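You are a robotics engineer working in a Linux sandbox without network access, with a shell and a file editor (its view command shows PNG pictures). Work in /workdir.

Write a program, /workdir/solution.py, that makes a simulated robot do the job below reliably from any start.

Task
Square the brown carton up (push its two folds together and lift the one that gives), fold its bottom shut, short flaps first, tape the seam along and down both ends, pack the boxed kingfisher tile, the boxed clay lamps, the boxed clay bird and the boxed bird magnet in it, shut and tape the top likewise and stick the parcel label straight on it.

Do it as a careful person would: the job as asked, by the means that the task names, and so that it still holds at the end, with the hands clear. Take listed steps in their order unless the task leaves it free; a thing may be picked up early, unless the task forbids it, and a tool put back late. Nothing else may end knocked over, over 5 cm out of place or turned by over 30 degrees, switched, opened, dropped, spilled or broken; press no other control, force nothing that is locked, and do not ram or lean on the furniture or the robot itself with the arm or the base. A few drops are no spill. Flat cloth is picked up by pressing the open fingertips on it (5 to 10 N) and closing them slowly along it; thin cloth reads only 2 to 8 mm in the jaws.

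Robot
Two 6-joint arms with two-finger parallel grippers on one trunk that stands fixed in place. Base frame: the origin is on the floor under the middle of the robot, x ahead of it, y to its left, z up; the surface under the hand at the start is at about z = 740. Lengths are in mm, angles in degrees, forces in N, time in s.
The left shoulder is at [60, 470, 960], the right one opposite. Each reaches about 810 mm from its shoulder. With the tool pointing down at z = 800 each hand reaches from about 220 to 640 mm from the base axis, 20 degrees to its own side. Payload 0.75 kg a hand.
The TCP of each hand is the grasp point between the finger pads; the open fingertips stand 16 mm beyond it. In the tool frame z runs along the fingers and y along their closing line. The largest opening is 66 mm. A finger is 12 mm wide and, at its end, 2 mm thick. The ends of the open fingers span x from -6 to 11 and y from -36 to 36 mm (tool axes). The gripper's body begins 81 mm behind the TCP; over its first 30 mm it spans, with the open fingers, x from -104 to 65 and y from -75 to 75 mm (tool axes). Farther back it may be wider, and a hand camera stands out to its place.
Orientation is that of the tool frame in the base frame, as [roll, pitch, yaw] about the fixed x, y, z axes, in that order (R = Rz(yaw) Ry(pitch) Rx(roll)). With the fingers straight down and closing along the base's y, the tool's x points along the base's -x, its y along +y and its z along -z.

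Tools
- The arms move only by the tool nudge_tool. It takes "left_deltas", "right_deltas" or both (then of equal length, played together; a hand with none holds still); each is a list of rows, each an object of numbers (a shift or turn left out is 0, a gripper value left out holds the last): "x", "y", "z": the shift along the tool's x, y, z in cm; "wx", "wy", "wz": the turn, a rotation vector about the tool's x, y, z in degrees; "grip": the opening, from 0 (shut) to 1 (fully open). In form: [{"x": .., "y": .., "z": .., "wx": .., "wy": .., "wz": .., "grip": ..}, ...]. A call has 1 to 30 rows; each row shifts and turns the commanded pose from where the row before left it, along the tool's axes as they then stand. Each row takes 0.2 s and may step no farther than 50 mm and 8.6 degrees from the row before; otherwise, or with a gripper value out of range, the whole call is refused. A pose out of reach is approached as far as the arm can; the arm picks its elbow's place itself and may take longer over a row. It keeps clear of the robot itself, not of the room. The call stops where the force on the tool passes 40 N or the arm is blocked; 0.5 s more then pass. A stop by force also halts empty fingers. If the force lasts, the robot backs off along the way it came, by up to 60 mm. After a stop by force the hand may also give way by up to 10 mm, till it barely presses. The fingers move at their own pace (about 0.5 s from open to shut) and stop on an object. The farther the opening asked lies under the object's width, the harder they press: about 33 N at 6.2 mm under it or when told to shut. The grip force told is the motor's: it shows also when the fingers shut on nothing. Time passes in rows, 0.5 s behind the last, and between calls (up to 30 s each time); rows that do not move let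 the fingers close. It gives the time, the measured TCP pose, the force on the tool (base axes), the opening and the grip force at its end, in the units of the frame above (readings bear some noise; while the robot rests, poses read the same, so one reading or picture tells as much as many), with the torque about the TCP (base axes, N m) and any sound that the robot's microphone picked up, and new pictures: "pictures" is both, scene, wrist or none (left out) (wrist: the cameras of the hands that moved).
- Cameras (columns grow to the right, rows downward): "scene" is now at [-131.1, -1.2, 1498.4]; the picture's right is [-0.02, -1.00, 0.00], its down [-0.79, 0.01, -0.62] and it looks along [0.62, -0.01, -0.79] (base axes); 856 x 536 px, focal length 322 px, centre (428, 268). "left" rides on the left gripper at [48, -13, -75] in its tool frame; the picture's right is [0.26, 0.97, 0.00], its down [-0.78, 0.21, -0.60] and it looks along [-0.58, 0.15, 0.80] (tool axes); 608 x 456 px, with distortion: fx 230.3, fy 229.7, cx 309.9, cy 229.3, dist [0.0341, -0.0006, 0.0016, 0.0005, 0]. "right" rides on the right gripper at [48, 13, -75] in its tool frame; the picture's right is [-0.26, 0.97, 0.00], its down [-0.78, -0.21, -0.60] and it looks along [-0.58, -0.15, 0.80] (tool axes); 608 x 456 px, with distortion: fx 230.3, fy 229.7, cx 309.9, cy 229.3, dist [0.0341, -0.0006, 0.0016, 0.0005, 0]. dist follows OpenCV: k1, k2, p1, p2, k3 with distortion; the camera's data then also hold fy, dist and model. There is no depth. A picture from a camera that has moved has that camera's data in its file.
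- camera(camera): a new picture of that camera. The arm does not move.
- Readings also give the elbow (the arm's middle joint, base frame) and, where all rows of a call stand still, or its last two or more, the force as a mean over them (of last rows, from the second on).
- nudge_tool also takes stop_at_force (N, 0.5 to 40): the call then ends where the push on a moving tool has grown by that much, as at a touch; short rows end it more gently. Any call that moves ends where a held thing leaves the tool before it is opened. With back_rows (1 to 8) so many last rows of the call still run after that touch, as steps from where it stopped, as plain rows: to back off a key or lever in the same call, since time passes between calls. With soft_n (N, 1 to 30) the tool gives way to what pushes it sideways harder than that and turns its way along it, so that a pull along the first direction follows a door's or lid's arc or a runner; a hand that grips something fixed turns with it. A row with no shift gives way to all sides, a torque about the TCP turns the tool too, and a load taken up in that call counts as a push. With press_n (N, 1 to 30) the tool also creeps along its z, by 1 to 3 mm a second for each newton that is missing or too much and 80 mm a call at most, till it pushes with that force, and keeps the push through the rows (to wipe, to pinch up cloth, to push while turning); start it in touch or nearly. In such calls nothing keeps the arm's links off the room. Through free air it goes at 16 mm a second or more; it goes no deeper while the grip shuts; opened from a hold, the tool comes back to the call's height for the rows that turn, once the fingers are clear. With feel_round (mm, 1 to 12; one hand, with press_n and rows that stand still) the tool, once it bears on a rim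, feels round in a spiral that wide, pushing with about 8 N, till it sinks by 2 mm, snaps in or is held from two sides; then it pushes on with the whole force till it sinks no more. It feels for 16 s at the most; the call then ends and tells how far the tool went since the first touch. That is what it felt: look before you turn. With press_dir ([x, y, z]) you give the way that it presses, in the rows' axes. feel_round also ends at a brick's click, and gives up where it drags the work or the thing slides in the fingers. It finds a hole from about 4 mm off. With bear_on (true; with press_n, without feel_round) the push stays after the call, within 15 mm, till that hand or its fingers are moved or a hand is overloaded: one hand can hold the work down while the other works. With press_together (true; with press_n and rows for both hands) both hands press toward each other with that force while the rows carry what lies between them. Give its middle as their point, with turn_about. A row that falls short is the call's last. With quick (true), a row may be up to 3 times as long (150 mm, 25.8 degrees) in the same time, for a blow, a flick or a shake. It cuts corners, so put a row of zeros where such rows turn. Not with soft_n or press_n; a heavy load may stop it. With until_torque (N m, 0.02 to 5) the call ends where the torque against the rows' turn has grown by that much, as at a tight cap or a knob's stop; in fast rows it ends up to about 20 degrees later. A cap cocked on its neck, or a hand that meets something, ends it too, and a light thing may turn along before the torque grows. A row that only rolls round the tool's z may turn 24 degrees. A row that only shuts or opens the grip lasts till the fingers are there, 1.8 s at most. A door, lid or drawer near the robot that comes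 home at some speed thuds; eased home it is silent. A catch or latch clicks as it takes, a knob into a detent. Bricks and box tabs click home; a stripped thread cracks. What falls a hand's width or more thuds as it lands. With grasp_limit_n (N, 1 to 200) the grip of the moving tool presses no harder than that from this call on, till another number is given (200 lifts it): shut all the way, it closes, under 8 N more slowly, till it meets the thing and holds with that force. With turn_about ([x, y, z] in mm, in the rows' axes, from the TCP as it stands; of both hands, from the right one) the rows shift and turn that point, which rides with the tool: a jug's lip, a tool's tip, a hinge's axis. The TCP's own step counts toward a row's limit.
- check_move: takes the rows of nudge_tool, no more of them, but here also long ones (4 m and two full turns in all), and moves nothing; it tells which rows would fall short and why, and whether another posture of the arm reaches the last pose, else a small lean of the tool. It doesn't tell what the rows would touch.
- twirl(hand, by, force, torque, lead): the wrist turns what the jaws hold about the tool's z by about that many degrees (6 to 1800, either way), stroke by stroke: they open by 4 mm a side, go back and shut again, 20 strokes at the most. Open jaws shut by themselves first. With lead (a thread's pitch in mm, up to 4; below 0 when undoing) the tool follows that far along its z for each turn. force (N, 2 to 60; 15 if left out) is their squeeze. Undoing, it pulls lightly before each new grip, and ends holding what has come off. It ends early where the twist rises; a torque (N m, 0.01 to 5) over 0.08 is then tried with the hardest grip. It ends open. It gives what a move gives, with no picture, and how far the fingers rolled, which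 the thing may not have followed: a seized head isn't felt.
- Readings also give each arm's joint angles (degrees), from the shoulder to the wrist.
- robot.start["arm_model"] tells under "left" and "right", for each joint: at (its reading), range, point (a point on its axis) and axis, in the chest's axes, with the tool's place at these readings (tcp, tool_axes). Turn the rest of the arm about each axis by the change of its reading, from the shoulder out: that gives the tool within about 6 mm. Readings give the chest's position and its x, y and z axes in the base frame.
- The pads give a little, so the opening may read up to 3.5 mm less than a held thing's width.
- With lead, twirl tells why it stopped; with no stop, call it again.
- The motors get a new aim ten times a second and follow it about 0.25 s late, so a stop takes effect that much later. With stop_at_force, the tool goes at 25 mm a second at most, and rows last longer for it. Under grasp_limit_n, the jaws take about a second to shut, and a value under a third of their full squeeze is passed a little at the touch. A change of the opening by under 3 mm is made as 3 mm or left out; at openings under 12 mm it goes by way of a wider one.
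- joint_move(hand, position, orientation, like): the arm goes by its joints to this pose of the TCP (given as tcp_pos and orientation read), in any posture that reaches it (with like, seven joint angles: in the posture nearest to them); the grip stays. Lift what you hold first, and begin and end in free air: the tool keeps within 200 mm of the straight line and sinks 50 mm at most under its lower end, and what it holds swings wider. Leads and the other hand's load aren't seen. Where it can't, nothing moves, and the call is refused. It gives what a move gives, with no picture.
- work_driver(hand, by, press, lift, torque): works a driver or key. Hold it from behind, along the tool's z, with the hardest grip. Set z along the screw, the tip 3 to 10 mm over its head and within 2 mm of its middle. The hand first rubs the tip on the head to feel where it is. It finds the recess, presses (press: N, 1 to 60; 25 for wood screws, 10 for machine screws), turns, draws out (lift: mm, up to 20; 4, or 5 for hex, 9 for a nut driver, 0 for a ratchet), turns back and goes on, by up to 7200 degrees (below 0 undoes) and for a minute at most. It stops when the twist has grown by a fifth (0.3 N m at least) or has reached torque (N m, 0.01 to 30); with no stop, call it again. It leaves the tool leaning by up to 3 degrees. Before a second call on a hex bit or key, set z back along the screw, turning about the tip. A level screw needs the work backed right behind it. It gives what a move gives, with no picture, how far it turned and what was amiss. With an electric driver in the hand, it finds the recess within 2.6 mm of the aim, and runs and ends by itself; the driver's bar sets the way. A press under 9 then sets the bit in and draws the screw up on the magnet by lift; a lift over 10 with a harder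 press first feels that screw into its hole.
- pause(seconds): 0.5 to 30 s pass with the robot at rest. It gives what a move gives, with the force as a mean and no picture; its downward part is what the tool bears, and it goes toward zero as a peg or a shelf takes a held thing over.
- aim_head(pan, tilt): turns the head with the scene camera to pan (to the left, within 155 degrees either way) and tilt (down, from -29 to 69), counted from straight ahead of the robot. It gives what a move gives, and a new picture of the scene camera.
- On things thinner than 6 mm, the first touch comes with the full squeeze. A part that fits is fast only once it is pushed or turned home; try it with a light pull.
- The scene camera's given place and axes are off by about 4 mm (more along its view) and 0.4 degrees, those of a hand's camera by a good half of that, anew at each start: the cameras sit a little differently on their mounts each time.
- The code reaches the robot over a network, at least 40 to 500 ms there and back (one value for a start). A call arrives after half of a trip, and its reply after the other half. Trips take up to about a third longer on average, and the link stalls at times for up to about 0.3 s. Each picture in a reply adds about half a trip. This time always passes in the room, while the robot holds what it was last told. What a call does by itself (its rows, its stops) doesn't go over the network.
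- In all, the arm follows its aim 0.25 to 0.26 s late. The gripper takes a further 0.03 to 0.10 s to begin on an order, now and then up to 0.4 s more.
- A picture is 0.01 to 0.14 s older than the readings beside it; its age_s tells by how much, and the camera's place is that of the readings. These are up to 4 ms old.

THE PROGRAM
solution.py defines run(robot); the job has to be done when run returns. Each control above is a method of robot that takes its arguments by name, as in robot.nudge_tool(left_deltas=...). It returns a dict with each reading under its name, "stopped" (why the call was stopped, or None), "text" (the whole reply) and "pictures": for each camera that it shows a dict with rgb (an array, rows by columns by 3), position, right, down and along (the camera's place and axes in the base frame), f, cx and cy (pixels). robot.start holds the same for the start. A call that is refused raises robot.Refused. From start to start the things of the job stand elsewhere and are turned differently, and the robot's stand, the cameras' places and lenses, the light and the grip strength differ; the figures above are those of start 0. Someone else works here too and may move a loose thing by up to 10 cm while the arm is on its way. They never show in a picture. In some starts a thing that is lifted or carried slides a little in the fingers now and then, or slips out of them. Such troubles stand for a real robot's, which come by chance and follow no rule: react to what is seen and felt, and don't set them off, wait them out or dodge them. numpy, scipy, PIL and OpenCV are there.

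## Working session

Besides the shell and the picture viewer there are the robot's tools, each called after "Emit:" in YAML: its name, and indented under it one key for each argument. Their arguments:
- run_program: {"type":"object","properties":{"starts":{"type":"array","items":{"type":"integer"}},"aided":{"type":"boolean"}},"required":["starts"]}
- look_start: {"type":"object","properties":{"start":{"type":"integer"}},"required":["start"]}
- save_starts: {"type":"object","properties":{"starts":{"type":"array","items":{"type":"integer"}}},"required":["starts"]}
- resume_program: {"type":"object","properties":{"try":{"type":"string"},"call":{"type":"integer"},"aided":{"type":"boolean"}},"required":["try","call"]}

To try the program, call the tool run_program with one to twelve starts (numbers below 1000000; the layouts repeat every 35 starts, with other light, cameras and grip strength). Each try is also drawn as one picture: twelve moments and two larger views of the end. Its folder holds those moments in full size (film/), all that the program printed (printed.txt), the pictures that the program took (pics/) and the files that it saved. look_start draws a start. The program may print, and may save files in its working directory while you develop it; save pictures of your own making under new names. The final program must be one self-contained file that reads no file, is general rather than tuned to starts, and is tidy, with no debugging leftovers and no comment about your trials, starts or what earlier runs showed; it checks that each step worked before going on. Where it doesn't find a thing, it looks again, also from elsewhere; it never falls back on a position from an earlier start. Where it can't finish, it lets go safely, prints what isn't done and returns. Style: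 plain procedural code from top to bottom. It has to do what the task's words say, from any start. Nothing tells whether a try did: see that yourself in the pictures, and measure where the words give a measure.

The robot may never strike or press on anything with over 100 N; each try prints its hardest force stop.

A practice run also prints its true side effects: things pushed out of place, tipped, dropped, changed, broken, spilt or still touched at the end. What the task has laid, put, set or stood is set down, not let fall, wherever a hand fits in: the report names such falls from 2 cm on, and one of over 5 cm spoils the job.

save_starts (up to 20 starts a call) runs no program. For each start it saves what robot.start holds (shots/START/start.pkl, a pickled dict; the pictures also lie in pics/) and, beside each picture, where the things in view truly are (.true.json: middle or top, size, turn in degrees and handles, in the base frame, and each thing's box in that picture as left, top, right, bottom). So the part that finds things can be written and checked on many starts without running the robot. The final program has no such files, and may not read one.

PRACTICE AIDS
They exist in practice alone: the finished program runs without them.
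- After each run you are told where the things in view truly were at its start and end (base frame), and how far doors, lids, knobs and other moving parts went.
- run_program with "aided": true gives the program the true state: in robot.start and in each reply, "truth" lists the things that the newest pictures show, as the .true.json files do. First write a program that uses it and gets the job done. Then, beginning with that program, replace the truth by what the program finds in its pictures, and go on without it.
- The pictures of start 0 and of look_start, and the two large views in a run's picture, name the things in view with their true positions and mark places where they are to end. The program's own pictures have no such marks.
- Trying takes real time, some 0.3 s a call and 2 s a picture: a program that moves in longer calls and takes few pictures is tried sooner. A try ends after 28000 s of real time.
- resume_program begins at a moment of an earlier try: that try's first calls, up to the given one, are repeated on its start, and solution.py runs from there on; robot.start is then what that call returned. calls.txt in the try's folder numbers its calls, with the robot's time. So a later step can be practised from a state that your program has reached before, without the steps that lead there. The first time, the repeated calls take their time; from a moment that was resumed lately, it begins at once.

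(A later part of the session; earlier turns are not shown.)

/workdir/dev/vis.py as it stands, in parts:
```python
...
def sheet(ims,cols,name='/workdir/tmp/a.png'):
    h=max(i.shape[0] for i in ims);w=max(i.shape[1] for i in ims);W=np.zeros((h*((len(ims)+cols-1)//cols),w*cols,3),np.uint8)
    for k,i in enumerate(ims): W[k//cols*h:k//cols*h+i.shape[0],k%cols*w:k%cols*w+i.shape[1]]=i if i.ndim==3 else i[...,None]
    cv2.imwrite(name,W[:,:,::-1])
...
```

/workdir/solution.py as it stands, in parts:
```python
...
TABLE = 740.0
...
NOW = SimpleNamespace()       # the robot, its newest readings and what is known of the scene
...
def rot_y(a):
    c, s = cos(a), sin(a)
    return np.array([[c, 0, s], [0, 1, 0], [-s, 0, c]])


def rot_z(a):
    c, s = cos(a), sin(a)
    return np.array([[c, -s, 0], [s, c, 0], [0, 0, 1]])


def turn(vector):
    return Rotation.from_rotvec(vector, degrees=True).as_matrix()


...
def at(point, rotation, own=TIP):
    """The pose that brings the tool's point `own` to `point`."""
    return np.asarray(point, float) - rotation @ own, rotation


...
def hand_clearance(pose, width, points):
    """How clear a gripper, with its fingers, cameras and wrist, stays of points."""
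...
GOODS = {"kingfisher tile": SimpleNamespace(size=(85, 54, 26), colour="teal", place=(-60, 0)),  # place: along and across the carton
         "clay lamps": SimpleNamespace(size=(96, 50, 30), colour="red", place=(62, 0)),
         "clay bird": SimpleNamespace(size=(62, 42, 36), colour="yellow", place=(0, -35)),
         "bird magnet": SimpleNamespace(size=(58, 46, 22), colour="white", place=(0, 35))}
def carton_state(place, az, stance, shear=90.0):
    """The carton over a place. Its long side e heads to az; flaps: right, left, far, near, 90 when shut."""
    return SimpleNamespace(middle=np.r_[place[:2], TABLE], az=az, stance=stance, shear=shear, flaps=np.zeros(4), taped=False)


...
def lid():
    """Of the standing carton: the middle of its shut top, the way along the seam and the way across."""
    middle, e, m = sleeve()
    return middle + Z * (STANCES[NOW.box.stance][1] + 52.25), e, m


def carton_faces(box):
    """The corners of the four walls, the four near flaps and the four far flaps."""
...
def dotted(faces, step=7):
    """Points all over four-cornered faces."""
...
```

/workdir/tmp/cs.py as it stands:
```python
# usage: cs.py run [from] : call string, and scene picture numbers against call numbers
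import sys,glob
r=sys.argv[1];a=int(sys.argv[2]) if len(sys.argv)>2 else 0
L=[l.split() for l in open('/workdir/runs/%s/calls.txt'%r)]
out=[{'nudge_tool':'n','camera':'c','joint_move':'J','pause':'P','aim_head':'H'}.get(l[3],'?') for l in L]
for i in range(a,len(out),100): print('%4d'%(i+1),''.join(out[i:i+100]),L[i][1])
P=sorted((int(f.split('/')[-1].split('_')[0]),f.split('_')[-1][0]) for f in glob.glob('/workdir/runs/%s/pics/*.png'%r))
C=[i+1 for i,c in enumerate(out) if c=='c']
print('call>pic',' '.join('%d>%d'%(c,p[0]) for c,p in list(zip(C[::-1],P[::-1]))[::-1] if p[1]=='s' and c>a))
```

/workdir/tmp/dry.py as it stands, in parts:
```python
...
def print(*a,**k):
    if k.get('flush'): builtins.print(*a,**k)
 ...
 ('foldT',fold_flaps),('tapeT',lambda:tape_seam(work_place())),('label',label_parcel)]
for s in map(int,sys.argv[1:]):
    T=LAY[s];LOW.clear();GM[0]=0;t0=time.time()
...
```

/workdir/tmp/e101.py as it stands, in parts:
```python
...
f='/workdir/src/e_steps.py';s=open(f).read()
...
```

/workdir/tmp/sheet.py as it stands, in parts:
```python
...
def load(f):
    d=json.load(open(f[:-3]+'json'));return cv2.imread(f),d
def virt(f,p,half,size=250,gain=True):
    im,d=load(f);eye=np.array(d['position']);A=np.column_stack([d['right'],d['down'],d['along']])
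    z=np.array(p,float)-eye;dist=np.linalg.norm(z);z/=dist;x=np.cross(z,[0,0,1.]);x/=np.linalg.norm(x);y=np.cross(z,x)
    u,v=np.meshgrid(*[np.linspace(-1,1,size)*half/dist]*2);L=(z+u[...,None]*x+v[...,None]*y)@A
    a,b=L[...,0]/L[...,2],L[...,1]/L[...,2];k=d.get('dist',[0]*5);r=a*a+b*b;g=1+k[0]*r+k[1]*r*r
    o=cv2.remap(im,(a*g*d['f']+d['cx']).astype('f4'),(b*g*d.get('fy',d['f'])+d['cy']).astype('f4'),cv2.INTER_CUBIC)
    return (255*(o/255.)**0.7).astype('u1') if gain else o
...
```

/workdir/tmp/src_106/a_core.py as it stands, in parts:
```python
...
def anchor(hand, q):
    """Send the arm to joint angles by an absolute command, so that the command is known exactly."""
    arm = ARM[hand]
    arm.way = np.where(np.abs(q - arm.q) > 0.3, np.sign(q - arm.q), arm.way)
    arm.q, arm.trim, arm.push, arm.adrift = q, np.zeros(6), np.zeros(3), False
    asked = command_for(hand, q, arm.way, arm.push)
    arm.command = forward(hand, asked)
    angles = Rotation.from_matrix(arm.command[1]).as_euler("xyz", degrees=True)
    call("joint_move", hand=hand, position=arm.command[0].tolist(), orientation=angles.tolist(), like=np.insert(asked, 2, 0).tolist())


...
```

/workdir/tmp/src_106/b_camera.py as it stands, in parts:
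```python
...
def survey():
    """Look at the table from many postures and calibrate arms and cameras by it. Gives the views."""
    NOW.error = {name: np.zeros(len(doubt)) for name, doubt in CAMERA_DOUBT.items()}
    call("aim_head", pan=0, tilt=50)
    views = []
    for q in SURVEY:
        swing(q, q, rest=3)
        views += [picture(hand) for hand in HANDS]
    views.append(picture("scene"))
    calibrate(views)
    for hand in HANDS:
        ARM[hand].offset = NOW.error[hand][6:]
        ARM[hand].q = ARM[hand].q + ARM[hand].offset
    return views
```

```bash
cd /workdir && python tmp/fp.py 106_start1059 302:l 303:r 306:l 485:l 486:r 489:l 888:l 889:r 892:l && cp tmp/a.png tmp/a1.png; python tmp/fp.py 106_start1043 380:s:180,110,340 392:s:180,110,340 393:l 403:s:180,110,340 404:l 407:s:180,110,340 && cp tmp/a.png tmp/a2.png; sed -n 757,865p src/e_steps.py; sed -n 352,380p runs/106_start1043/calls.txt | cut -c1-160
```

```text
def toward_left_shoulder(point):
    return (SHOULDER["left"] - point) * [1, 1, 0]


def taking(good, grip):
    """The poses over a good and at it."""
    point, way = good.middle + rot_z(good.az) @ grip[0], toward_left_shoulder(good.middle)
    back = unit(way) * np.interp(np.linalg.norm(way), [520, 580], [0, 30])
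    return [at(point + over, rot_z(good.az) @ grip[1]) for over in (Z * 140 + back, Z * 50, 0)]


def draw_nearer(good):
    """Drag a good that lies too far off toward the left shoulder, under the fingertips."""
    way, ARM["left"].push_at = unit(toward_left_shoulder(good.middle)), TIP
    poses = [at(good.middle + way * back + Z * (good.size[2] / 2 + up), leaning(way, 45, 90)) for back, up in ((25, 120), (0, 20), (0, 0), (70, 0), (70, 120))]
    travel(left=roomiest("left", [0], lambda _: poses)[1], grip={"left": 0})
    go(left=poses[1])
    go(left=poses[2], speed=30, push={"left": -Z * 5})
    go(left=poses[3], speed=40, push={"left": way * 2 - Z * 5})
    go(left=poses[4], push={"left": 0 * Z})
    good.middle = good.middle + way * 70


def plan_taking(name):
    """The grip for a good, the opening to take it with and the joint angles to begin at; None if it is out of reach."""
    good, (_, width, height), options = NOW.goods[name], NOW.goods[name].size, []
    others, carton = loose_points(name), dotted(carton_faces(NOW.box), 10)
    for flip, tilt, shift, depth, spare in itertools.product((0, 180), (0, 14, -14, 28, -28), (0, 10, -10), (min(height - 9, 20), 12), (20, 10)):
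        grip = np.array([shift, 0, height / 2 - depth]), rot_z(flip) @ rot_y(tilt) @ np.diag([-1, 1, -1.0])
        pose, wide = taking(good, grip)[2], min(66, width + spare)
        if margin(posture("left", pose)) > 6:
            clear = min([hand_clearance(pose, wide, others), 4] + [hand_clearance((pose[0] + Z * up, pose[1]), wide, carton) - 4 for up in (0, 40, 80)])
            merit = clear * 2 - abs(tilt) / 4 - abs(shift) / 6 + depth / 3 + (wide - width) / 3
            options.append((merit, grip, wide, clear))
    for _, grip, wide, clear in sorted(options, key=lambda item: -item[0]):
        spare, first = room("left", taking(good, grip))
        if spare > 5 and plan_setting(name, grip):
            log("take", name, "clear %.0f" % clear)  # DEV
            return grip, wide, first
    return None


def take_good(name):
    """Lift a good, and note the grip on it."""
    def hover():
        plan = plan_taking(name)
        while plan is None and np.linalg.norm(toward_left_shoulder(good.middle)) > 560:
            draw_nearer(good)
            plan = plan_taking(name)
        if plan is None:
            raise OutOfReach("the " + name + " is out of reach")
        (grip, wide, first), ARM["left"].push_at = plan, np.zeros(3)
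        travel(first, lookout("right", lid()[0]), grip={"left": wide, "right": 66})
        go(left=taking(good, grip)[1])
        ARM["left"].taken = first, taking(good, grip)[2]
        return grip

    good = NOW.goods[name]
    good.grip = close_in(hover, lambda: find_good(name))
    poses = taking(good, good.grip)
    go(left=(poses[2][0] + Z * (good.size[2] / 2 - good.grip[0][2] + 8), poses[2][1]), speed=80)
    settle("left")
    go(left=poses[2], speed=30)
    if miss("left")[2] > 5:
        raise Failed("a finger landed on the " + name)
    settle("left")
    jaws(12, left=0)
    if not holds_good(name):
        raise Failed("the left hand missed the " + name)
    ARM["left"].holds = name
    go(left=poses[1::-1], speed=110)


def set_good(name):
    """See how a good lies in the fingers, and set it down in the carton."""
    def hover():
        plan = plan_setting(name, good.grip)
        if plan is None:
            raise OutOfReach("the " + name + " cannot be set into the carton")
        travel(plan.first, lookout("right", lid()[0]))
        return plan

    good = NOW.goods[name]
    close_in(hover, lambda: max(find_carton(movable=["right"]), find_held_good(name)), 12)
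    plan = hover()
    go(left=plan.poses[1], speed=100)
    settle("left")
    go(left=plan.poses[2], speed=40)
    jaws(left=good.size[1] + 7)
    ARM["left"].holds, good.middle, good.az = None, plan.middle, plan.az
    go(left=plan.poses[1::-1], speed=100)
    find_packed(name)


def pack(name):
    """Bring a good into the carton from wherever it is."""
    if ARM["left"].holds is None and not in_carton(NOW.goods[name].middle):
        within_reach(take_good, name)
    if ARM["left"].holds:
        within_reach(set_good, name)
    if not in_carton(NOW.goods[name].middle):
        raise Failed("the " + name + " is not in the carton")
    NOW.packed[name] = NOW.goods.pop(name)


# ---------------------------------------------------------------- the label

352 586.2 s nudge_tool
353 586.3 s camera
354 586.5 s camera
355 588.0 s nudge_tool
356 589.0 s nudge_tool
357 590.0 s nudge_tool
358 592.0 s nudge_tool
359 593.0 s nudge_tool
360 594.0 s nudge_tool
361 595.7 s nudge_tool
362 598.3 s nudge_tool
363 599.5 s nudge_tool
364 601.7 s nudge_tool
365 601.7 s camera
366 601.9 s camera
367 602.0 s camera
368 604.4 s nudge_tool
369 606.6 s nudge_tool
370 607.6 s nudge_tool
371 608.5 s nudge_tool
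372 609.5 s nudge_tool
373 611.9 s nudge_tool
374 613.1 s nudge_tool
375 615.9 s nudge_tool
376 616.0 s camera
377 616.1 s camera
378 620.9 s nudge_tool
379 622.5 s nudge_tool
380 622.5 s camera
```

View /workdir/tmp/a1.png

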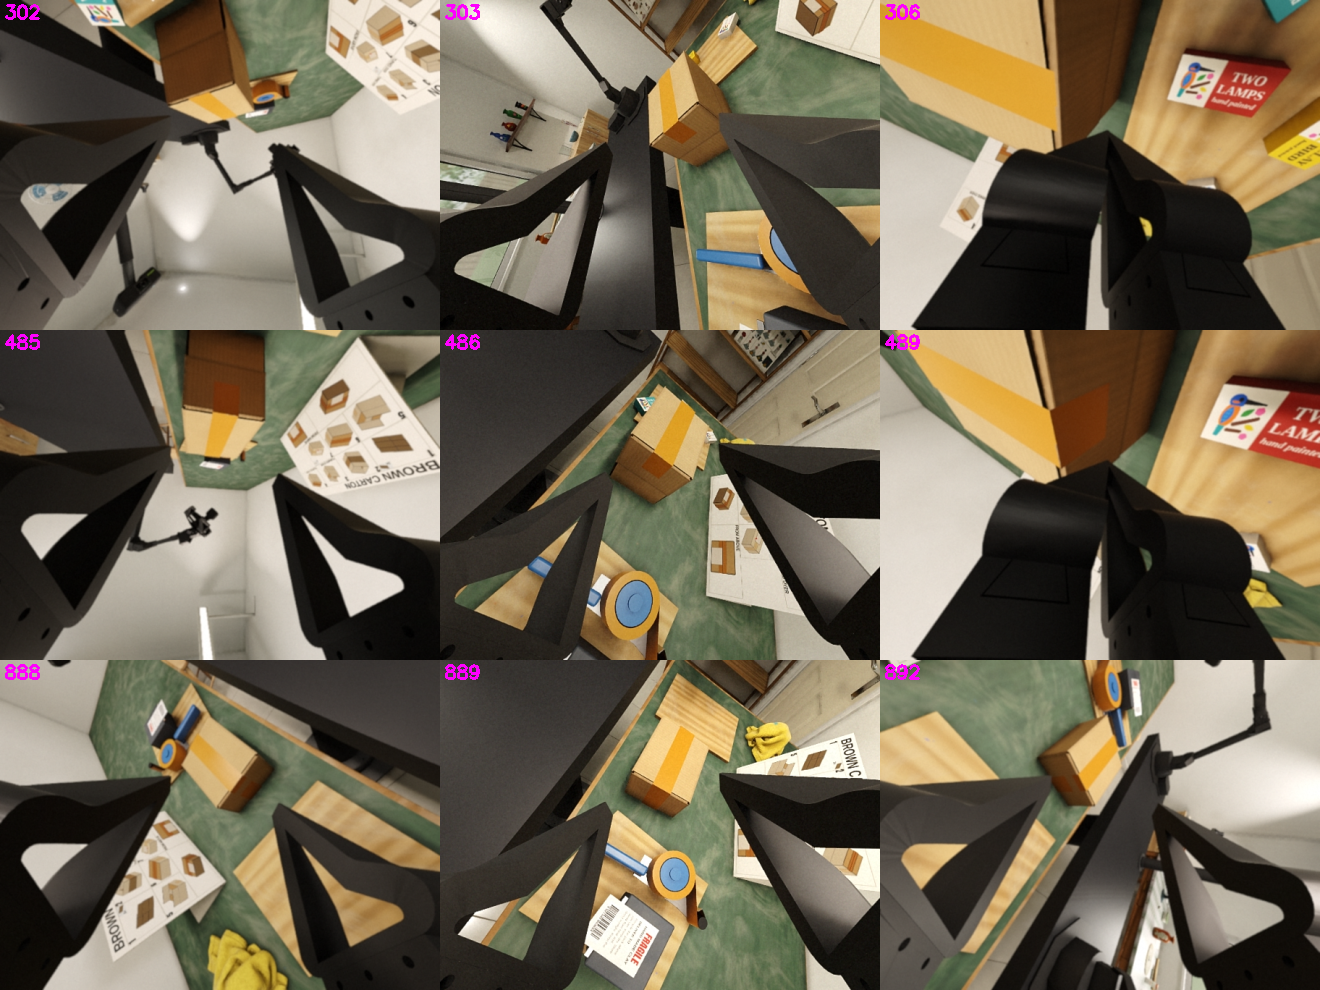

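View /workdir/tmp/a2.png

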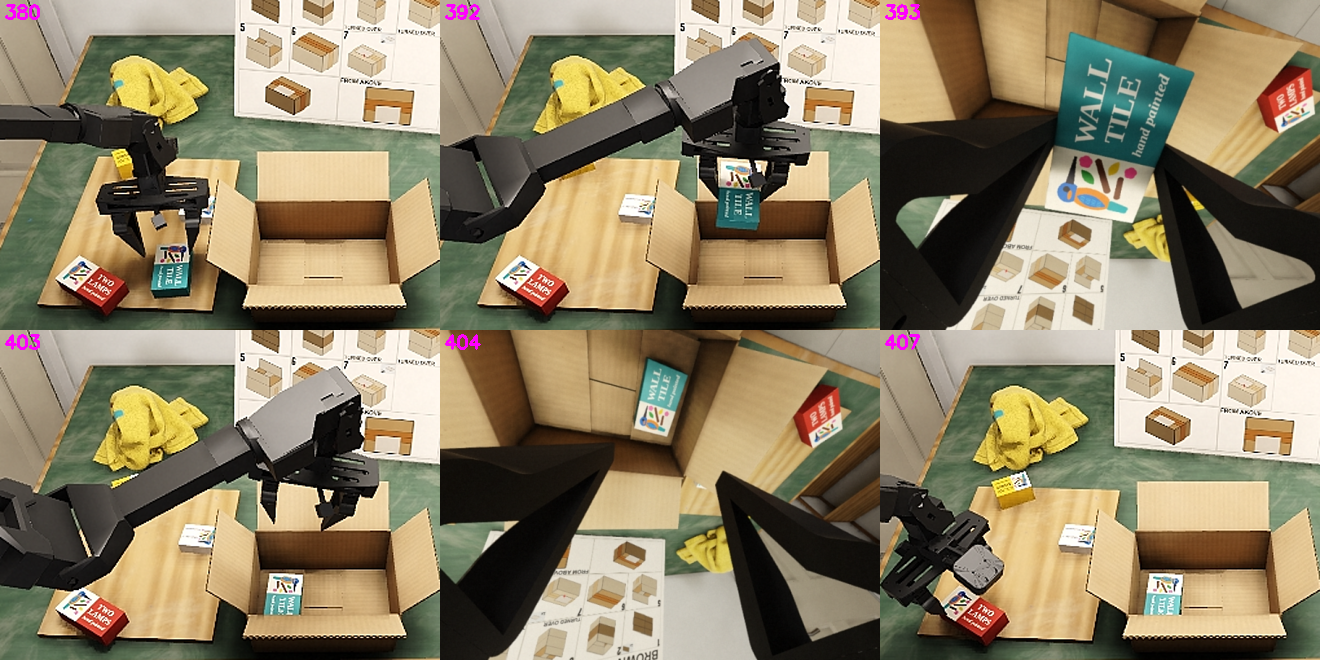

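```bash
cd /workdir && sed -e "s/^for s in map(int,sys.argv\[1:\]):/_ps=plan_setting;RISE={}\ndef plan_setting(name,grip):\n    p=_ps(name,grip)\n    if p:\n        rest=p.poses[2];axes=rest[1]@grip[1].T;mid=rest[0]+rest[1]@TIP-axes@grip[0];RISE[name]='%s %.0f(p%.0f r%.0f t%.0f)'%(name[-4:],mid[2]-p.middle[2],np.degrees(np.arcsin(axes[2,0])),np.degrees(np.arcsin(axes[2,1])),np.degrees(np.arccos(-grip[1][2,2])))\n    return p\nSTEPS=[x for x in STEPS if x[0][:4] not in('labe',) and x[0] not in('foldT','tapeT')]\n&/" -e "s/^    print(s,NOW.origin.*/    print(s,*RISE.values(),flush=True)/" tmp/dry.py > tmp/dry_rise.py && grep -n "^def at" -A5 src/a_core.py; (python3 tmp/dry_rise.py $(seq 0 2 34) > tmp/d0.txt & python3 tmp/dry_rise.py $(seq 1 2 34) > tmp/d1.txt; wait; cat tmp/d0.txt tmp/d1.txt | sort -n)
```

```text
88:def at(point, rotation, own=TIP):
89-    """The pose that brings the tool's point `own` to `point`."""
90-    return np.asarray(point, float) - rotation @ own, rotation
91-
92-
93-# ---------------------------------------------------------------- the arms
0 tile 5(p-0 r7 t0) amps 14(p8 r13 t0) bird 6(p-8 r-0 t0) gnet 10(p16 r0 t0)
1 tile 5(p-0 r7 t0) amps 14(p8 r13 t0) bird 6(p-8 r-0 t0) gnet 10(p16 r0 t0)
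2 tile 5(p-0 r7 t0) amps 14(p-8 r13 t0) bird 6(p-8 r-0 t0) gnet 10(p16 r0 t0)
3 tile 5(p-0 r7 t0) amps 14(p8 r-13 t0) bird 2(p0 r0 t0) gnet 10(p16 r0 t0)
4 tile 19(p-16 r-13 t14) amps 14(p8 r13 t0) bird 6(p-8 r-0 t0) gnet 10(p16 r0 t0)
5 tile 19(p-16 r13 t14) amps 14(p-8 r-13 t14) bird 6(p-8 r-0 t0) gnet 6(p8 r-0 t14)
6 tile 5(p-0 r7 t0) amps 14(p-8 r13 t0) bird 2(p-0 r0 t14) gnet 10(p16 r0 t0)
7 tile 5(p-0 r7 t0) amps 14(p8 r13 t0) bird 2(p0 r0 t0) gnet 10(p16 r0 t0)
8 tile 5(p-0 r7 t0) amps 20(p-16 r13 t14) bird 2(p0 r0 t0) gnet 10(p16 r0 t0)
9 tile 5(p-0 r7 t0) amps 14(p8 r13 t0) bird 6(p-8 r-0 t0) gnet 10(p16 r0 t0)
10 tile 5(p-0 r7 t0) amps 14(p8 r13 t0) bird 6(p-8 r-0 t0) gnet 10(p16 r0 t0)
12 tile 13(p8 r13 t0) amps 14(p8 r-13 t0) bird 2(p0 r0 t0) gnet 10(p16 r0 t0)
13 tile 5(p-0 r7 t0) amps 14(p8 r-13 t0) bird 2(p0 r0 t0) gnet 10(p16 r0 t0)
14 tile 5(p-0 r7 t0) amps 14(p8 r13 t0) bird 6(p-8 r-0 t0) gnet 10(p16 r0 t0)
15 tile 5(p-0 r7 t0) amps 14(p8 r13 t0) bird 6(p-8 r-0 t0) gnet 10(p16 r0 t0)
16 tile 5(p-0 r7 t0) amps 14(p8 r13 t0) bird 6(p-8 r-0 t0) gnet 10(p16 r0 t0)
17 tile 5(p-0 r7 t0) amps 14(p8 r13 t0) bird 6(p-8 r-0 t0) gnet 10(p16 r0 t0)
18 tile 5(p-0 r7 t0) amps 14(p8 r13 t0) bird 6(p-8 r-0 t0) gnet 10(p16 r0 t0)
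19 tile 5(p-0 r7 t0) amps 14(p8 r13 t0) bird 6(p-8 r-0 t0) gnet 10(p16 r0 t0)
20 tile 5(p-0 r7 t0) amps 14(p8 r13 t0) bird 6(p8 r-0 t0) gnet 10(p16 r0 t0)
21 tile 5(p-0 r7 t0) amps 14(p-8 r13 t0) bird 2(p0 r0 t0) gnet 10(p16 r0 t0)
22 tile 5(p-0 r7 t0) amps 14(p8 r13 t0) bird 6(p-8 r-0 t0) gnet 10(p16 r0 t0)
23 tile 5(p-0 r7 t0) amps 14(p8 r13 t0) bird 6(p-8 r-0 t0) gnet 10(p16 r0 t0)
24 tile 5(p-0 r7 t0) amps 14(p8 r13 t0) bird 6(p-8 r-0 t0) gnet 10(p16 r0 t0)
25 tile 5(p-0 r7 t0) amps 14(p8 r13 t0) bird 6(p8 r-0 t0) gnet 10(p16 r0 t0)
26 tile 5(p-0 r7 t0) amps 14(p8 r13 t0) bird 6(p8 r-0 t0) gnet 10(p16 r0 t0)
27 tile 5(p-0 r7 t0) amps 14(p8 r13 t0) bird 6(p-8 r-0 t0) gnet 10(p16 r0 t0)
28 tile 5(p-0 r7 t0) amps 14(p8 r-13 t0) bird 2(p0 r0 t0) gnet 10(p16 r0 t0)
29 tile 19(p-16 r13 t14) amps 14(p8 r13 t0) bird 6(p-8 r-0 t0) gnet 10(p16 r0 t0)
30 tile 5(p-0 r7 t0) amps 14(p8 r13 t0) bird 6(p-8 r-0 t0) gnet 10(p16 r0 t0)
31 tile 5(p-0 r7 t0) amps 14(p8 r-13 t0) bird 2(p0 r0 t0) gnet 10(p16 r0 t0)
32 tile 5(p-0 r7 t0) amps 14(p8 r13 t0) bird 6(p-8 r-0 t0) gnet 10(p16 r0 t0)
33 tile 5(p-0 r7 t0) amps 14(p8 r13 t0) bird 6(p-8 r-0 t0) gnet 10(p16 r0 t0)
34 tile 5(p-0 r7 t0) amps 14(p8 r13 t0) bird 6(p-8 r-0 t0) gnet 10(p16 r0 t0)
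```

```bash
cd /workdir && cat > tmp/bsheet.py <<'E'
# bottom tape: the two side looks taken just before the carton is turned over
import sys,glob,json,cv2,numpy as np,re
src=open('/workdir/tmp/sheet.py').read().split('rows=[]')[0];exec(src)
tiles=[]
for run in sys.argv[2:]:
    L=[l.split() for l in open('/workdir/runs/%s/calls.txt'%run)]
    s=''.join({'nudge_tool':'n','camera':'c','joint_move':'n','pause':'P','aim_head':'H'}.get(l[3],'?') for l in L)
    P=sorted((int(f.split('/')[-1].split('_')[0]),f) for f in glob.glob('/workdir/runs/%s/pics/*.png'%run))
    C=[i for i,c in enumerate(s) if c=='c'];pic=dict(zip(C[::-1],[p[1] for p in P[::-1]]))
    T=[float(l[1]) for l in L]
    splay=[i for i,c in enumerate(s) if c=='P' and 1.9<T[i]-T[i-1]<3.2 and i>250][0]
    groups=[m.start() for m in re.finditer('ccc',s[:splay])]
    # last look in which both hand cameras are far from the carton
    def far(g):
        D=[json.load(open(pic[g+k][:-3]+'json')) for k in (1,2)];return np.linalg.norm(np.subtract(D[0]['position'],D[1]['position']))
    g=groups[-7]
    print(run,[int(far(x)) for x in groups[-10:]])
    a,b=virt(pic[g+1],[380,80,860],190,240),virt(pic[g+2],[380,-40,860],190,240)
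    cv2.putText(a,run.split('start')[1],(4,20),0,.7,(255,0,255),2);tiles.append(np.hstack([a,b]))
cv2.imwrite(sys.argv[1],np.vstack([np.hstack(tiles[i:i+3]) for i in range(0,len(tiles),3)]))
E
python tmp/bsheet.py tmp/b.png $(for s in 1082 1065 1059 1035 1036 1037 1038 1039 1040 1041 1042 1043; do echo 106_start$s; done)
```

```text
106_start1082 [411, 356, 408, 419, 368, 416, 409, 360, 409, 158]
106_start1065 [398, 344, 393, 414, 364, 414, 412, 363, 415, 168]
106_start1059 [342, 286, 232, 284, 347, 297, 346, 323, 343, 353]
106_start1035 [419, 364, 414, 413, 356, 407, 406, 358, 410, 154]
106_start1036 [426, 366, 416, 437, 377, 427, 410, 362, 410, 152]
106_start1037 [413, 370, 421, 413, 368, 682, 413, 361, 413, 170]
106_start1038 [416, 370, 420, 419, 369, 420, 413, 359, 410, 167]
106_start1039 [386, 335, 385, 411, 364, 415, 410, 357, 411, 165]
106_start1040 [380, 331, 381, 425, 372, 424, 405, 359, 410, 160]
106_start1041 [774, 396, 723, 421, 365, 417, 411, 361, 408, 154]
106_start1042 [386, 330, 381, 421, 373, 424, 410, 359, 411, 161]
106_start1043 [299, 349, 703, 418, 371, 421, 411, 364, 414, 160]
```

View /workdir/tmp/b.png

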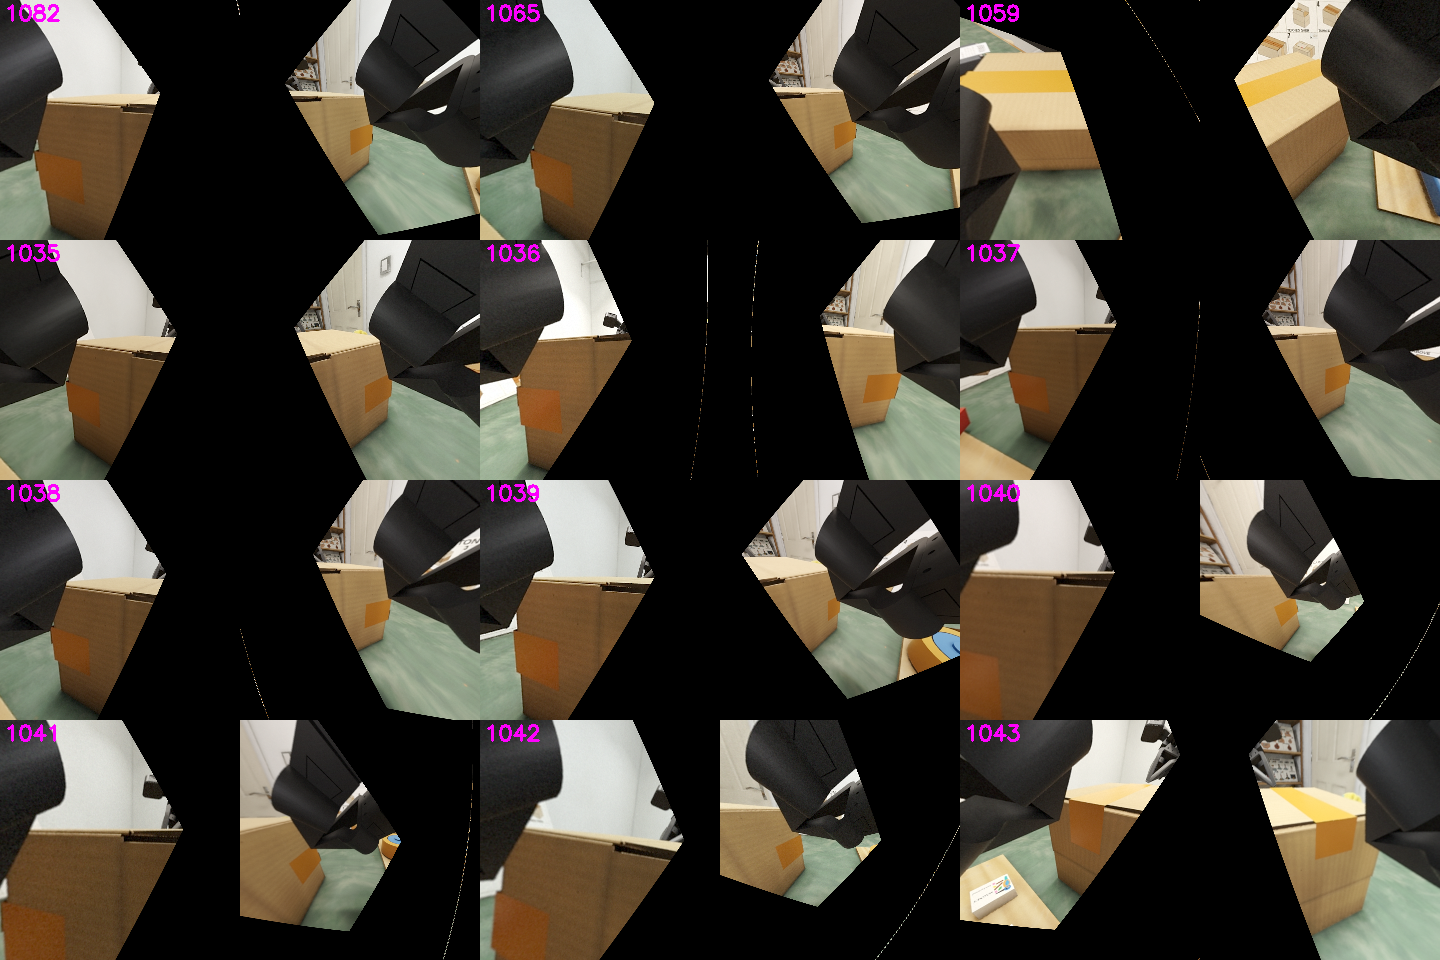

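```bash
cd /workdir && sed -i 's/    g=groups\[-7\]/    g=[x for x in groups[:-7] if far(x)>520][-1] if "1059" not in run else 455/; /print(run/d; s/\[380,80,860\],190/[400,50,860],220/; s/\[380,-40,860\],190/[400,0,860],220/' tmp/bsheet.py && python tmp/bsheet.py tmp/b.png $(for s in 1082 1065 1059 1035 1036 1037 1038 1039 1040 1041 1042 1043; do echo 106_start$s; done)
```

```text
(no output)
```

View /workdir/tmp/b.png

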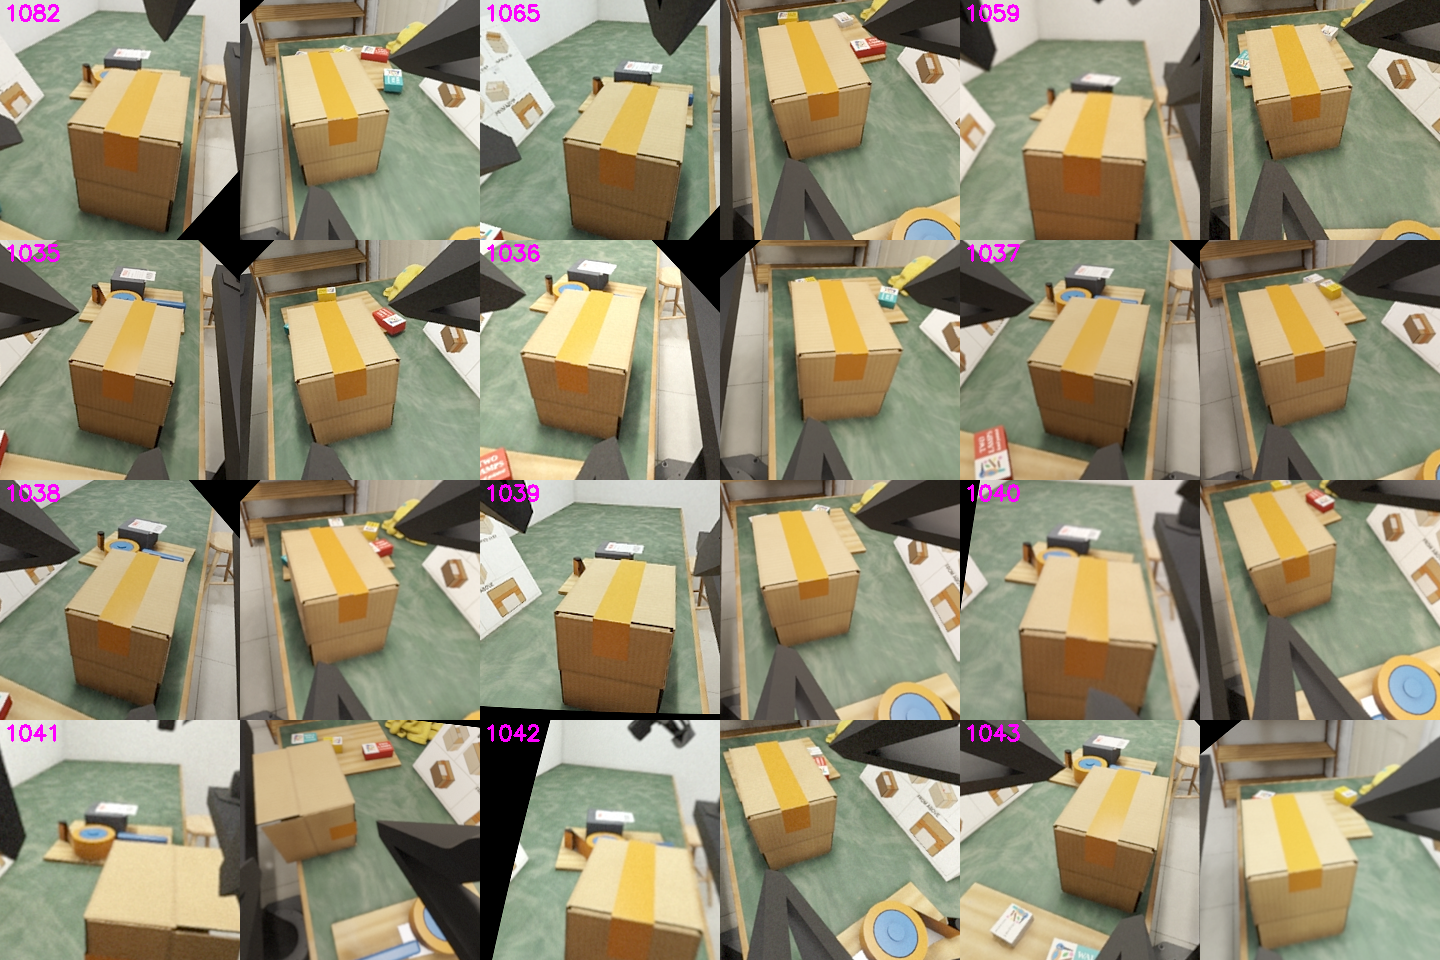

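```bash
cd /workdir && sed -i 's/if far(x)>520\]\[-1\]/if far(x)>520][-3 if "1041" in run else -1]/; s/np.vstack(\[np.hstack(tiles\[i:i+3\]) for i in range(0,len(tiles),3)\])/np.vstack([np.hstack(tiles[i:i+3]) for i in range(0,len(tiles),3)])/' tmp/bsheet.py && python tmp/bsheet.py tmp/b.png 106_start1041
cat > tmp/clr.py <<'E'
import sys,glob
for f in sorted(glob.glob('/workdir/src/*.py')): exec(compile(open(f).read(),f,'exec'))
NOW.box=carton_state([360,15],-90,'upright');NOW.box.flaps[:]=[-35,-35,-55,-55]
top,e,m=lid();walls=dotted(carton_faces(NOW.box))
for name,G in GOODS.items():
  size=np.array(G.size,float);along,across=G.place;floor=np.r_[(top+e*along+m*across)[:2],TABLE+(7 if along else 3.5)]
  for tilt in (0,14,-14,28):
    grip=np.array([0,0,size[2]/2-min(size[2]-9,20)]),rot_y(tilt)@np.diag([-1,1,-1.0]);out=[]
    for gap,k in ((2,1),(1,.4)):
        O=[]
        for flip,roll,pitch in itertools.product((90,-90),(0,7,13),(0,8,-8,16,-16)):
            axes=turn(m*-roll*np.sign(along))@turn(e*pitch)@rot_z(NOW.box.az+flip);h=gap+np.abs(axes[2])@(size*[k,1,1])/2
            rest=at(floor+Z*h+axes@grip[0],axes@grip[1]);c=hand_clearance(rest,size[1]+7,walls)
            O.append((min(c,6)-(roll+abs(pitch))/8,c,roll,pitch,h-size[2]/2))
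        out.append('clear %.1f r%d p%d rise %.0f'%max(O)[1:])
    print(name[-6:],tilt,' | '.join(out))
E
python tmp/clr.py; grep -n '#' solution.py | grep -v -- '-----' | sed 's/^\([0-9]*\):.*#/\1 #/' | cut -c1-150; grep -n -i -E 'start [0-9]|trial|debug|earlier|DEV|open\(|truth|TODO' solution.py | cut -c1-140
```

```text
r tile 0 clear 4.5 r13 p0 rise 8 | clear 3.5 r13 p0 rise 7
r tile 14 clear 5.1 r13 p16 rise 19 | clear 5.0 r13 p16 rise 11
r tile -14 clear 5.1 r13 p16 rise 19 | clear 3.6 r13 p16 rise 11
r tile 28 clear -9.5 r7 p0 rise 5 | clear -9.7 r7 p0 rise 4
 lamps 0 clear 4.4 r13 p0 rise 7 | clear 4.5 r13 p0 rise 6
 lamps 14 clear 4.5 r13 p-16 rise 20 | clear 5.0 r13 p-16 rise 11
 lamps -14 clear 4.5 r13 p16 rise 20 | clear 4.2 r13 p16 rise 11
 lamps 28 clear -9.0 r7 p0 rise 5 | clear -9.5 r7 p0 rise 4
y bird 0 clear 13.5 r0 p-8 rise 6 | clear 10.3 r0 p-8 rise 3
y bird 14 clear 8.2 r0 p8 rise 6 | clear 5.3 r0 p8 rise 3
y bird -14 clear 14.3 r0 p0 rise 2 | clear 13.4 r0 p0 rise 1
y bird 28 clear 3.0 r0 p-8 rise 6 | clear 0.9 r0 p-8 rise 3
magnet 0 clear 7.4 r0 p8 rise 6 | clear 5.5 r0 p8 rise 3
magnet 14 clear 3.8 r0 p-8 rise 6 | clear 0.5 r0 p-8 rise 3
magnet -14 clear 7.2 r0 p0 rise 2 | clear 6.2 r0 p0 rise 1
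magnet 28 clear -1.2 r0 p8 rise 6 | clear -3.2 r0 p8 rise 3
17 # between the fingertips, tool axes
18 # the robot, its newest readings and what is known of the scene
19 # per hand: calibration, aim and command
100 # lag of each joint, degrees
101 # further lag per N m
102 # degrees per N m of the arm's weight
103 # degrees per N m of outer load
104 # its front edge and its top
105 # balls that cover the hand: x, y, z, radius
498 # varied postures over the table
500 # turn and shift on the mount, then the joints' offsets
657 # from the carton's middle to its walls' middle planes; a flap's length
658 # lying, height of the middle, angle of the far flaps
660 # gun axes: x to its head, z up as it lies
663 # N m that it still lifts: against the tape's pull at the first end, freely at the last
664 # its top; from the middle of the label on the feeder to its left edge
665 # height of the flat carton's right fold over the table
666 # place: along and across the carton
809 # ranges of hue, saturation, value
1329 # of the shut left fingertips, of the open right one
1411 # Feel for the table with both hands. The left one first edges a good aside that stands too near its fold.
1419 # the carton lies too near the goods' board
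1429 # The right fingertip has to meet the fold's edge: lower it lifts the whole carton, higher it slips over.
1622 # raising splayed flaps shifts the carton, so it gets a stroke of its own
1690 # hands that stop short of their aims press the harder
1770 # the hands' height over the table
1894 # a gun that hangs steeper comes level as its head touches
1964 # where the tape's pull pries the jaws too far, the drawn tape is dabbed on
2186 # they have caught the feeder's lip too
2308 # both hands let up together
2344 # whatever ends the job, the hands let go safely
```

View /workdir/tmp/b.png

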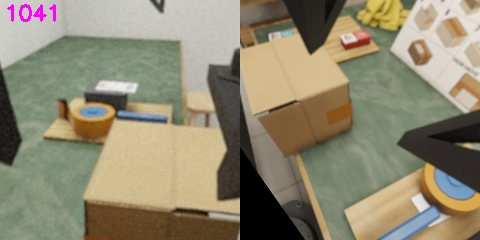

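```bash
cd /workdir && python tmp/cs.py 106_start1041 200 | fold -w 220 | cut -c1-220 | head -8; sed -n 470,491p src/e_steps.py; grep -n "def turn_over" -A16 src/f_run.py; grep -n "def roll_place" -A6 src/*.py
```

```text
 201 nnnnncccnnncccnnnnnnnnnnnnnnnncccnnJnnnnncccnnnncccnncccnnnnnncccncccncccncccnnnnnncccncccnncccnnnnn 361.0
 301 ncccncccncccncccncccnnnnnncccncccnnnnnncccncccncccnnnnnncccncccnnncccnnnPncccnncccnnnPncccnnccnnnnnn 537.0
 401 nnnnncccnnnnnnnnccnnnccnnnnnnnnnnncccnnnnnnnnccnnccnnnnnnnnnnncccnnnnnnnnccnnnccnnnnnnnnncccnnnnnncc 696.5
 501 ncccnnnPncccncccnnnPnncccncccnnnPnncccncccnnnnnncccncccnncccnnnnnnccnccnnnncccnnnJncccnPncccncccnnnn 847.0
 601 nnnnnnnncccnnnnnncccnnncccnnnnnnnnnnnnnnncccnnJnnnnncccnnnncccnncccnnnnnncccncccncccnJnnnccnnccnnnnn 1014.4
 701 nnnnnnncccccnnnnnnnnnnnnnnnnnnnnnnJnccc 1172.5
call>pic 206>233 212>239 231>259 242>270 249>277 254>282 263>291 267>295 271>299 275>303 284>312 288>316 293>321 302>330 306>334 310>338 314>342 318>346 327>355 331>359 340>368 344>372 348>376 357>385 361>389 367>395 375
>403 380>408 388>416 393>421 406>434 417>445 422>450 435>463 446>474 450>478 463>491 474>502 479>507 490>518 499>527 502>530 510>538 514>542 523>551 527>555 536>564 540>568 549>577 553>581 558>586 567>595 570>598 576>604
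    find_carton()


def roll_carton(stance):
    """Roll the carton a quarter turn away from the robot: most of it in the air, the rest over its edge."""
    box, first = NOW.box, stance == "on its side"
    before, after = (118.75, 78.5) if first else (78.5, 60.0)  # the hands' height over the table
    goal = np.r_[roll_place()[0] if first else work_place()[0], roll_place()[1], TABLE]

    def stations():
        start = box.middle - lid()[2] * 7.75 * (not first)
        way = [(start + Z * before, box.az, 35), (start + Z * (before + 15), box.az, 35)]
        for roll, gap in ((18, 8), (35, 8), (52, 8), (70, 1), (80, 0), (90, -4)):
            share, landed = min(roll / 52, 1), max(roll, 70)
            place = start + (goal - X * (before - before * sin(landed) + after * cos(landed)) - start) * share
            way.append((place + Z * (before * cos(roll) + after * sin(roll) + gap), box.az + (-90 - box.az) * share, 35 - min(roll, 75)))
        return way

    options = [(sway, tilt) for tilt in ((28, 35, 42, 48) if first else (42, 48, 36, 54)) for sway in (0, -8, 8, -15, 15)]
    carry_clasped(stations, options, vars(carton_state(goal[:2] + [7.75 * first, 0], -90, stance)), 8.5)
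    find_carton()

13:def turn_over():
14-    if NOW.box.stance == "bottom up":
15-        roll_carton("on its side")
16-    if NOW.box.stance == "on its side":
17-        roll_carton("upright")
18-    if NOW.box.stance != "upright":
19-        raise Failed("the carton did not turn over")
20-
21-
22-def open_top():
23-    if min(NOW.box.flaps[:2]) > -20:
24-        shift_carton(pack_place(), -90, 0.6)
25-    within_reach(splay_flaps)
26-
27-
28-def label_parcel():
29-    if ARM["right"].holds is None:
src/c_scene.py:130:def roll_place():
src/c_scene.py-131-    """Where the low hands pass between the things on either side."""
src/c_scene.py-132-    return np.array([max(NOW.origin[0] - 92, 360), NOW.origin[1] - 8])
src/c_scene.py-133-
src/c_scene.py-134-
src/c_scene.py-135-def pack_place():
src/c_scene.py-136-    """As far from the goods as the left hand reaches."""
```

```bash
cd /workdir && python tmp/fp.py 106_start1041 300:l 301:r 321:s:230,130,340 330:s:230,130,340 346:s:230,130,340 355:s:230,130,340 368:s:230,130,340 376:s:230,130,340 389:s:230,130,340; grep -n "def find_carton" -A42 src/d2_find.py; sed -n 45,109p src/f_run.py
```

```text
220:def find_carton(movable=HANDS):
221-    return refind(NOW.box, carton_shape(NOW.box), 45, HANDS, movable)
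222-
223-
224-def watch_taping():
225-    """Follow the gun in the hand, and the carton if it has clearly moved: the hands and the gun hide much of it."""
226-    find_held_gun(20, 0.03)
227-    match = seek(NOW.views, carton_shape(NOW.box), NOW.box, 45)
228-    report(NOW.box, match)  # DEV
229-    before = pose_of(NOW.box)
230-    if worth(match) > 0.42 and note(NOW.box, match[0]) < 9:
231-        note(NOW.box, before)
232-
233-
234-def find_flaps(*numbers):
235-    """Find the carton, and the angles of the flaps that were just bent."""
236-    box = NOW.box
237-    find_carton()
238-    for k in numbers:
239-        match_flap(NOW.views, box, k)
240-    note(box, fit(NOW.views, carton_shape(box), pose_of(box), 6, 4)[0])
241-    report(box)  # DEV
242-
243-
244-def find_long_flaps():
245-    """The long flaps' angles show from the carton's ends, and only with no hand over it."""
246-    step_aside(HANDS, lid()[0])
247-    find_flaps(2, 3)
248-
249-
250:def find_carton_anew(hands):
251-    """Find the carton after a mishap, which may have left it in the stance before or after the one it was meant to have."""
252-    box, stances, options = NOW.box, list(STANCES), []
253-    NOW.views, number = look_from_aside(hands, box.middle + Z * 60), stances.index(box.stance)
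254-    if box.stance == "sleeve":
255-        options = [carton_state(box.middle, box.az, "sleeve", shear) for shear in (2, 60, 75, 90)] + [carton_state(work_place(), -90, "bottom up")]
256-    elif box.stance != "bottom up" and not NOW.packed:
257-        options = [carton_state(box.middle, box.az, stance) for stance in stances[number - 1:number + 2] if stance != box.stance]
258-    matches = [fit(NOW.views, carton_shape(option), pose_of(option), 130, 45) for option in [box] + options]
259-    best = np.argmax([worth(match) for match in matches] + 0.04 * np.eye(len(matches))[0])
260-    NOW.box = box = ([box] + options)[best]
261-    report(box, matches[best])  # DEV
262-    note(box, matches[best][0])
263-    if not STANCES[box.stance][0] and not box.taped:
264-        if box.stance == "bottom up" and max(box.flaps) < 25:
265-            match_shear(box, np.arange(78, 99, 5), 12)
266-        for k in (2, 3, 0, 1):
267-            if k > 1 or max(box.flaps[2:]) < 25:
268-                match_flap(NOW.views, box, k)
269-        report(box)  # DEV
270-
271-
272-def in_hand(hand, model, axes, middle, reach, swing):
273-    """Match a held thing, which may have slid and turned between the pads: its axes and middle in the tool's frame."""
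274-    p, rotation = where(hand)
275-    plane = rotation[:, [2, 0, 1]]
276-    match = fit(NOW.views, model, (p + rotation @ middle, rotation @ axes), reach, swing, plane)
277-    match = fit(NOW.views, model, match[0], 4, 3, match[0][1])
278-    match = fit(NOW.views, model, match[0], 4, 3, plane)
279-    return rotation.T @ match[0][1], rotation.T @ (match[0][0] - p), worth(match)
280-
281-
282-def find_held_gun(swing=50, trust=0):
283-    """Match the gun near where it lay in the hand, or farther off if it fits better there by more than that place is trusted."""
284-    NOW.views = look("scene", *HANDS)
285-    near, far = [in_hand("right", gun_shape(), NOW.held.axes, NOW.held.middle, *search) for search in ((6, 6), (36, swing))]
286-    axes, middle, found = far if far[2] > near[2] + trust else near
287-    if opening("right") < 15:
288-        raise Failed("the gun has left the hand")
289-    if found > 0.35:
290-        grip_gun(axes, middle)
291-    report_gun(found)  # DEV
292-
        if lost:
            ARM[hand].holds, ARM[hand].load = None, 0.0
        if ARM[hand].holds is None and opening(hand) > 1:
            jaws(**{hand: opening(hand) + 20})
    rise(*HANDS)
    if right.holds == "gun":
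        return_gun()
    if good:
        find_fallen(good, tips["left"])
    if gun:
        find_fallen_gun(tips["right"])
    if hasattr(NOW, "goods"):
        find_carton_anew([hand for hand in HANDS if ARM[hand].holds is None])


def attempt(step, *arguments):
    """Do a step. If it goes wrong, recover and take it up from what is seen then."""
    for mishaps in range(5):
        try:
            if mishaps:
                recover()
            return step(*arguments)
        except Failed:
            log("MISHAP", sys.exc_info()[1]);trouble()  # DEV
            play({hand: [joints(hand)] for hand in HANDS}, push={hand: 0 * Z for hand in HANDS})  # both hands let up together
            if mishaps == 4:
                raise


def let_go():
    """Lay what the hands hold back where it was taken."""
    for hand in HANDS:
        try:
            rise(hand)
            if ARM[hand].holds == "gun":
                return_gun()
            elif ARM[hand].holds:
                over, there = ARM[hand].taken
                travel(**{hand: over})
                go(**{hand: there}, speed=50)
                jaws(**{hand: opening(hand) + 10})
                rise(hand)
        except Failed as reason:
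            print("The", hand, "hand could not be cleared:", reason)


JOB = ([("find the things", lambda: find_all(survey())), ("square the carton up", square_up), ("fold the bottom shut", fold_flaps),
        ("tape the bottom", lambda: tape_seam(roll_place())), ("turn the carton over", turn_over), ("open the top", open_top)]
       + [("pack the boxed " + name, pack, name) for name in GOODS]
       + [("fold the top shut", fold_flaps), ("tape the top", lambda: tape_seam(work_place())), ("stick the label on", label_parcel),
          ("look the label over", check_label)])


def run(robot):
    wake(robot)
    NOW.flaws, undone = [], [name for name, *_ in JOB]
    try:
        for name, *step in JOB:
            attempt(*step)
            undone.remove(name)
    except Exception as reason:  # whatever ends the job, the hands let go safely
        print("Stopped:", reason)
        let_go()
    if NOW.flaws + undone:
        print("Not done:", ", ".join(NOW.flaws + undone))
```

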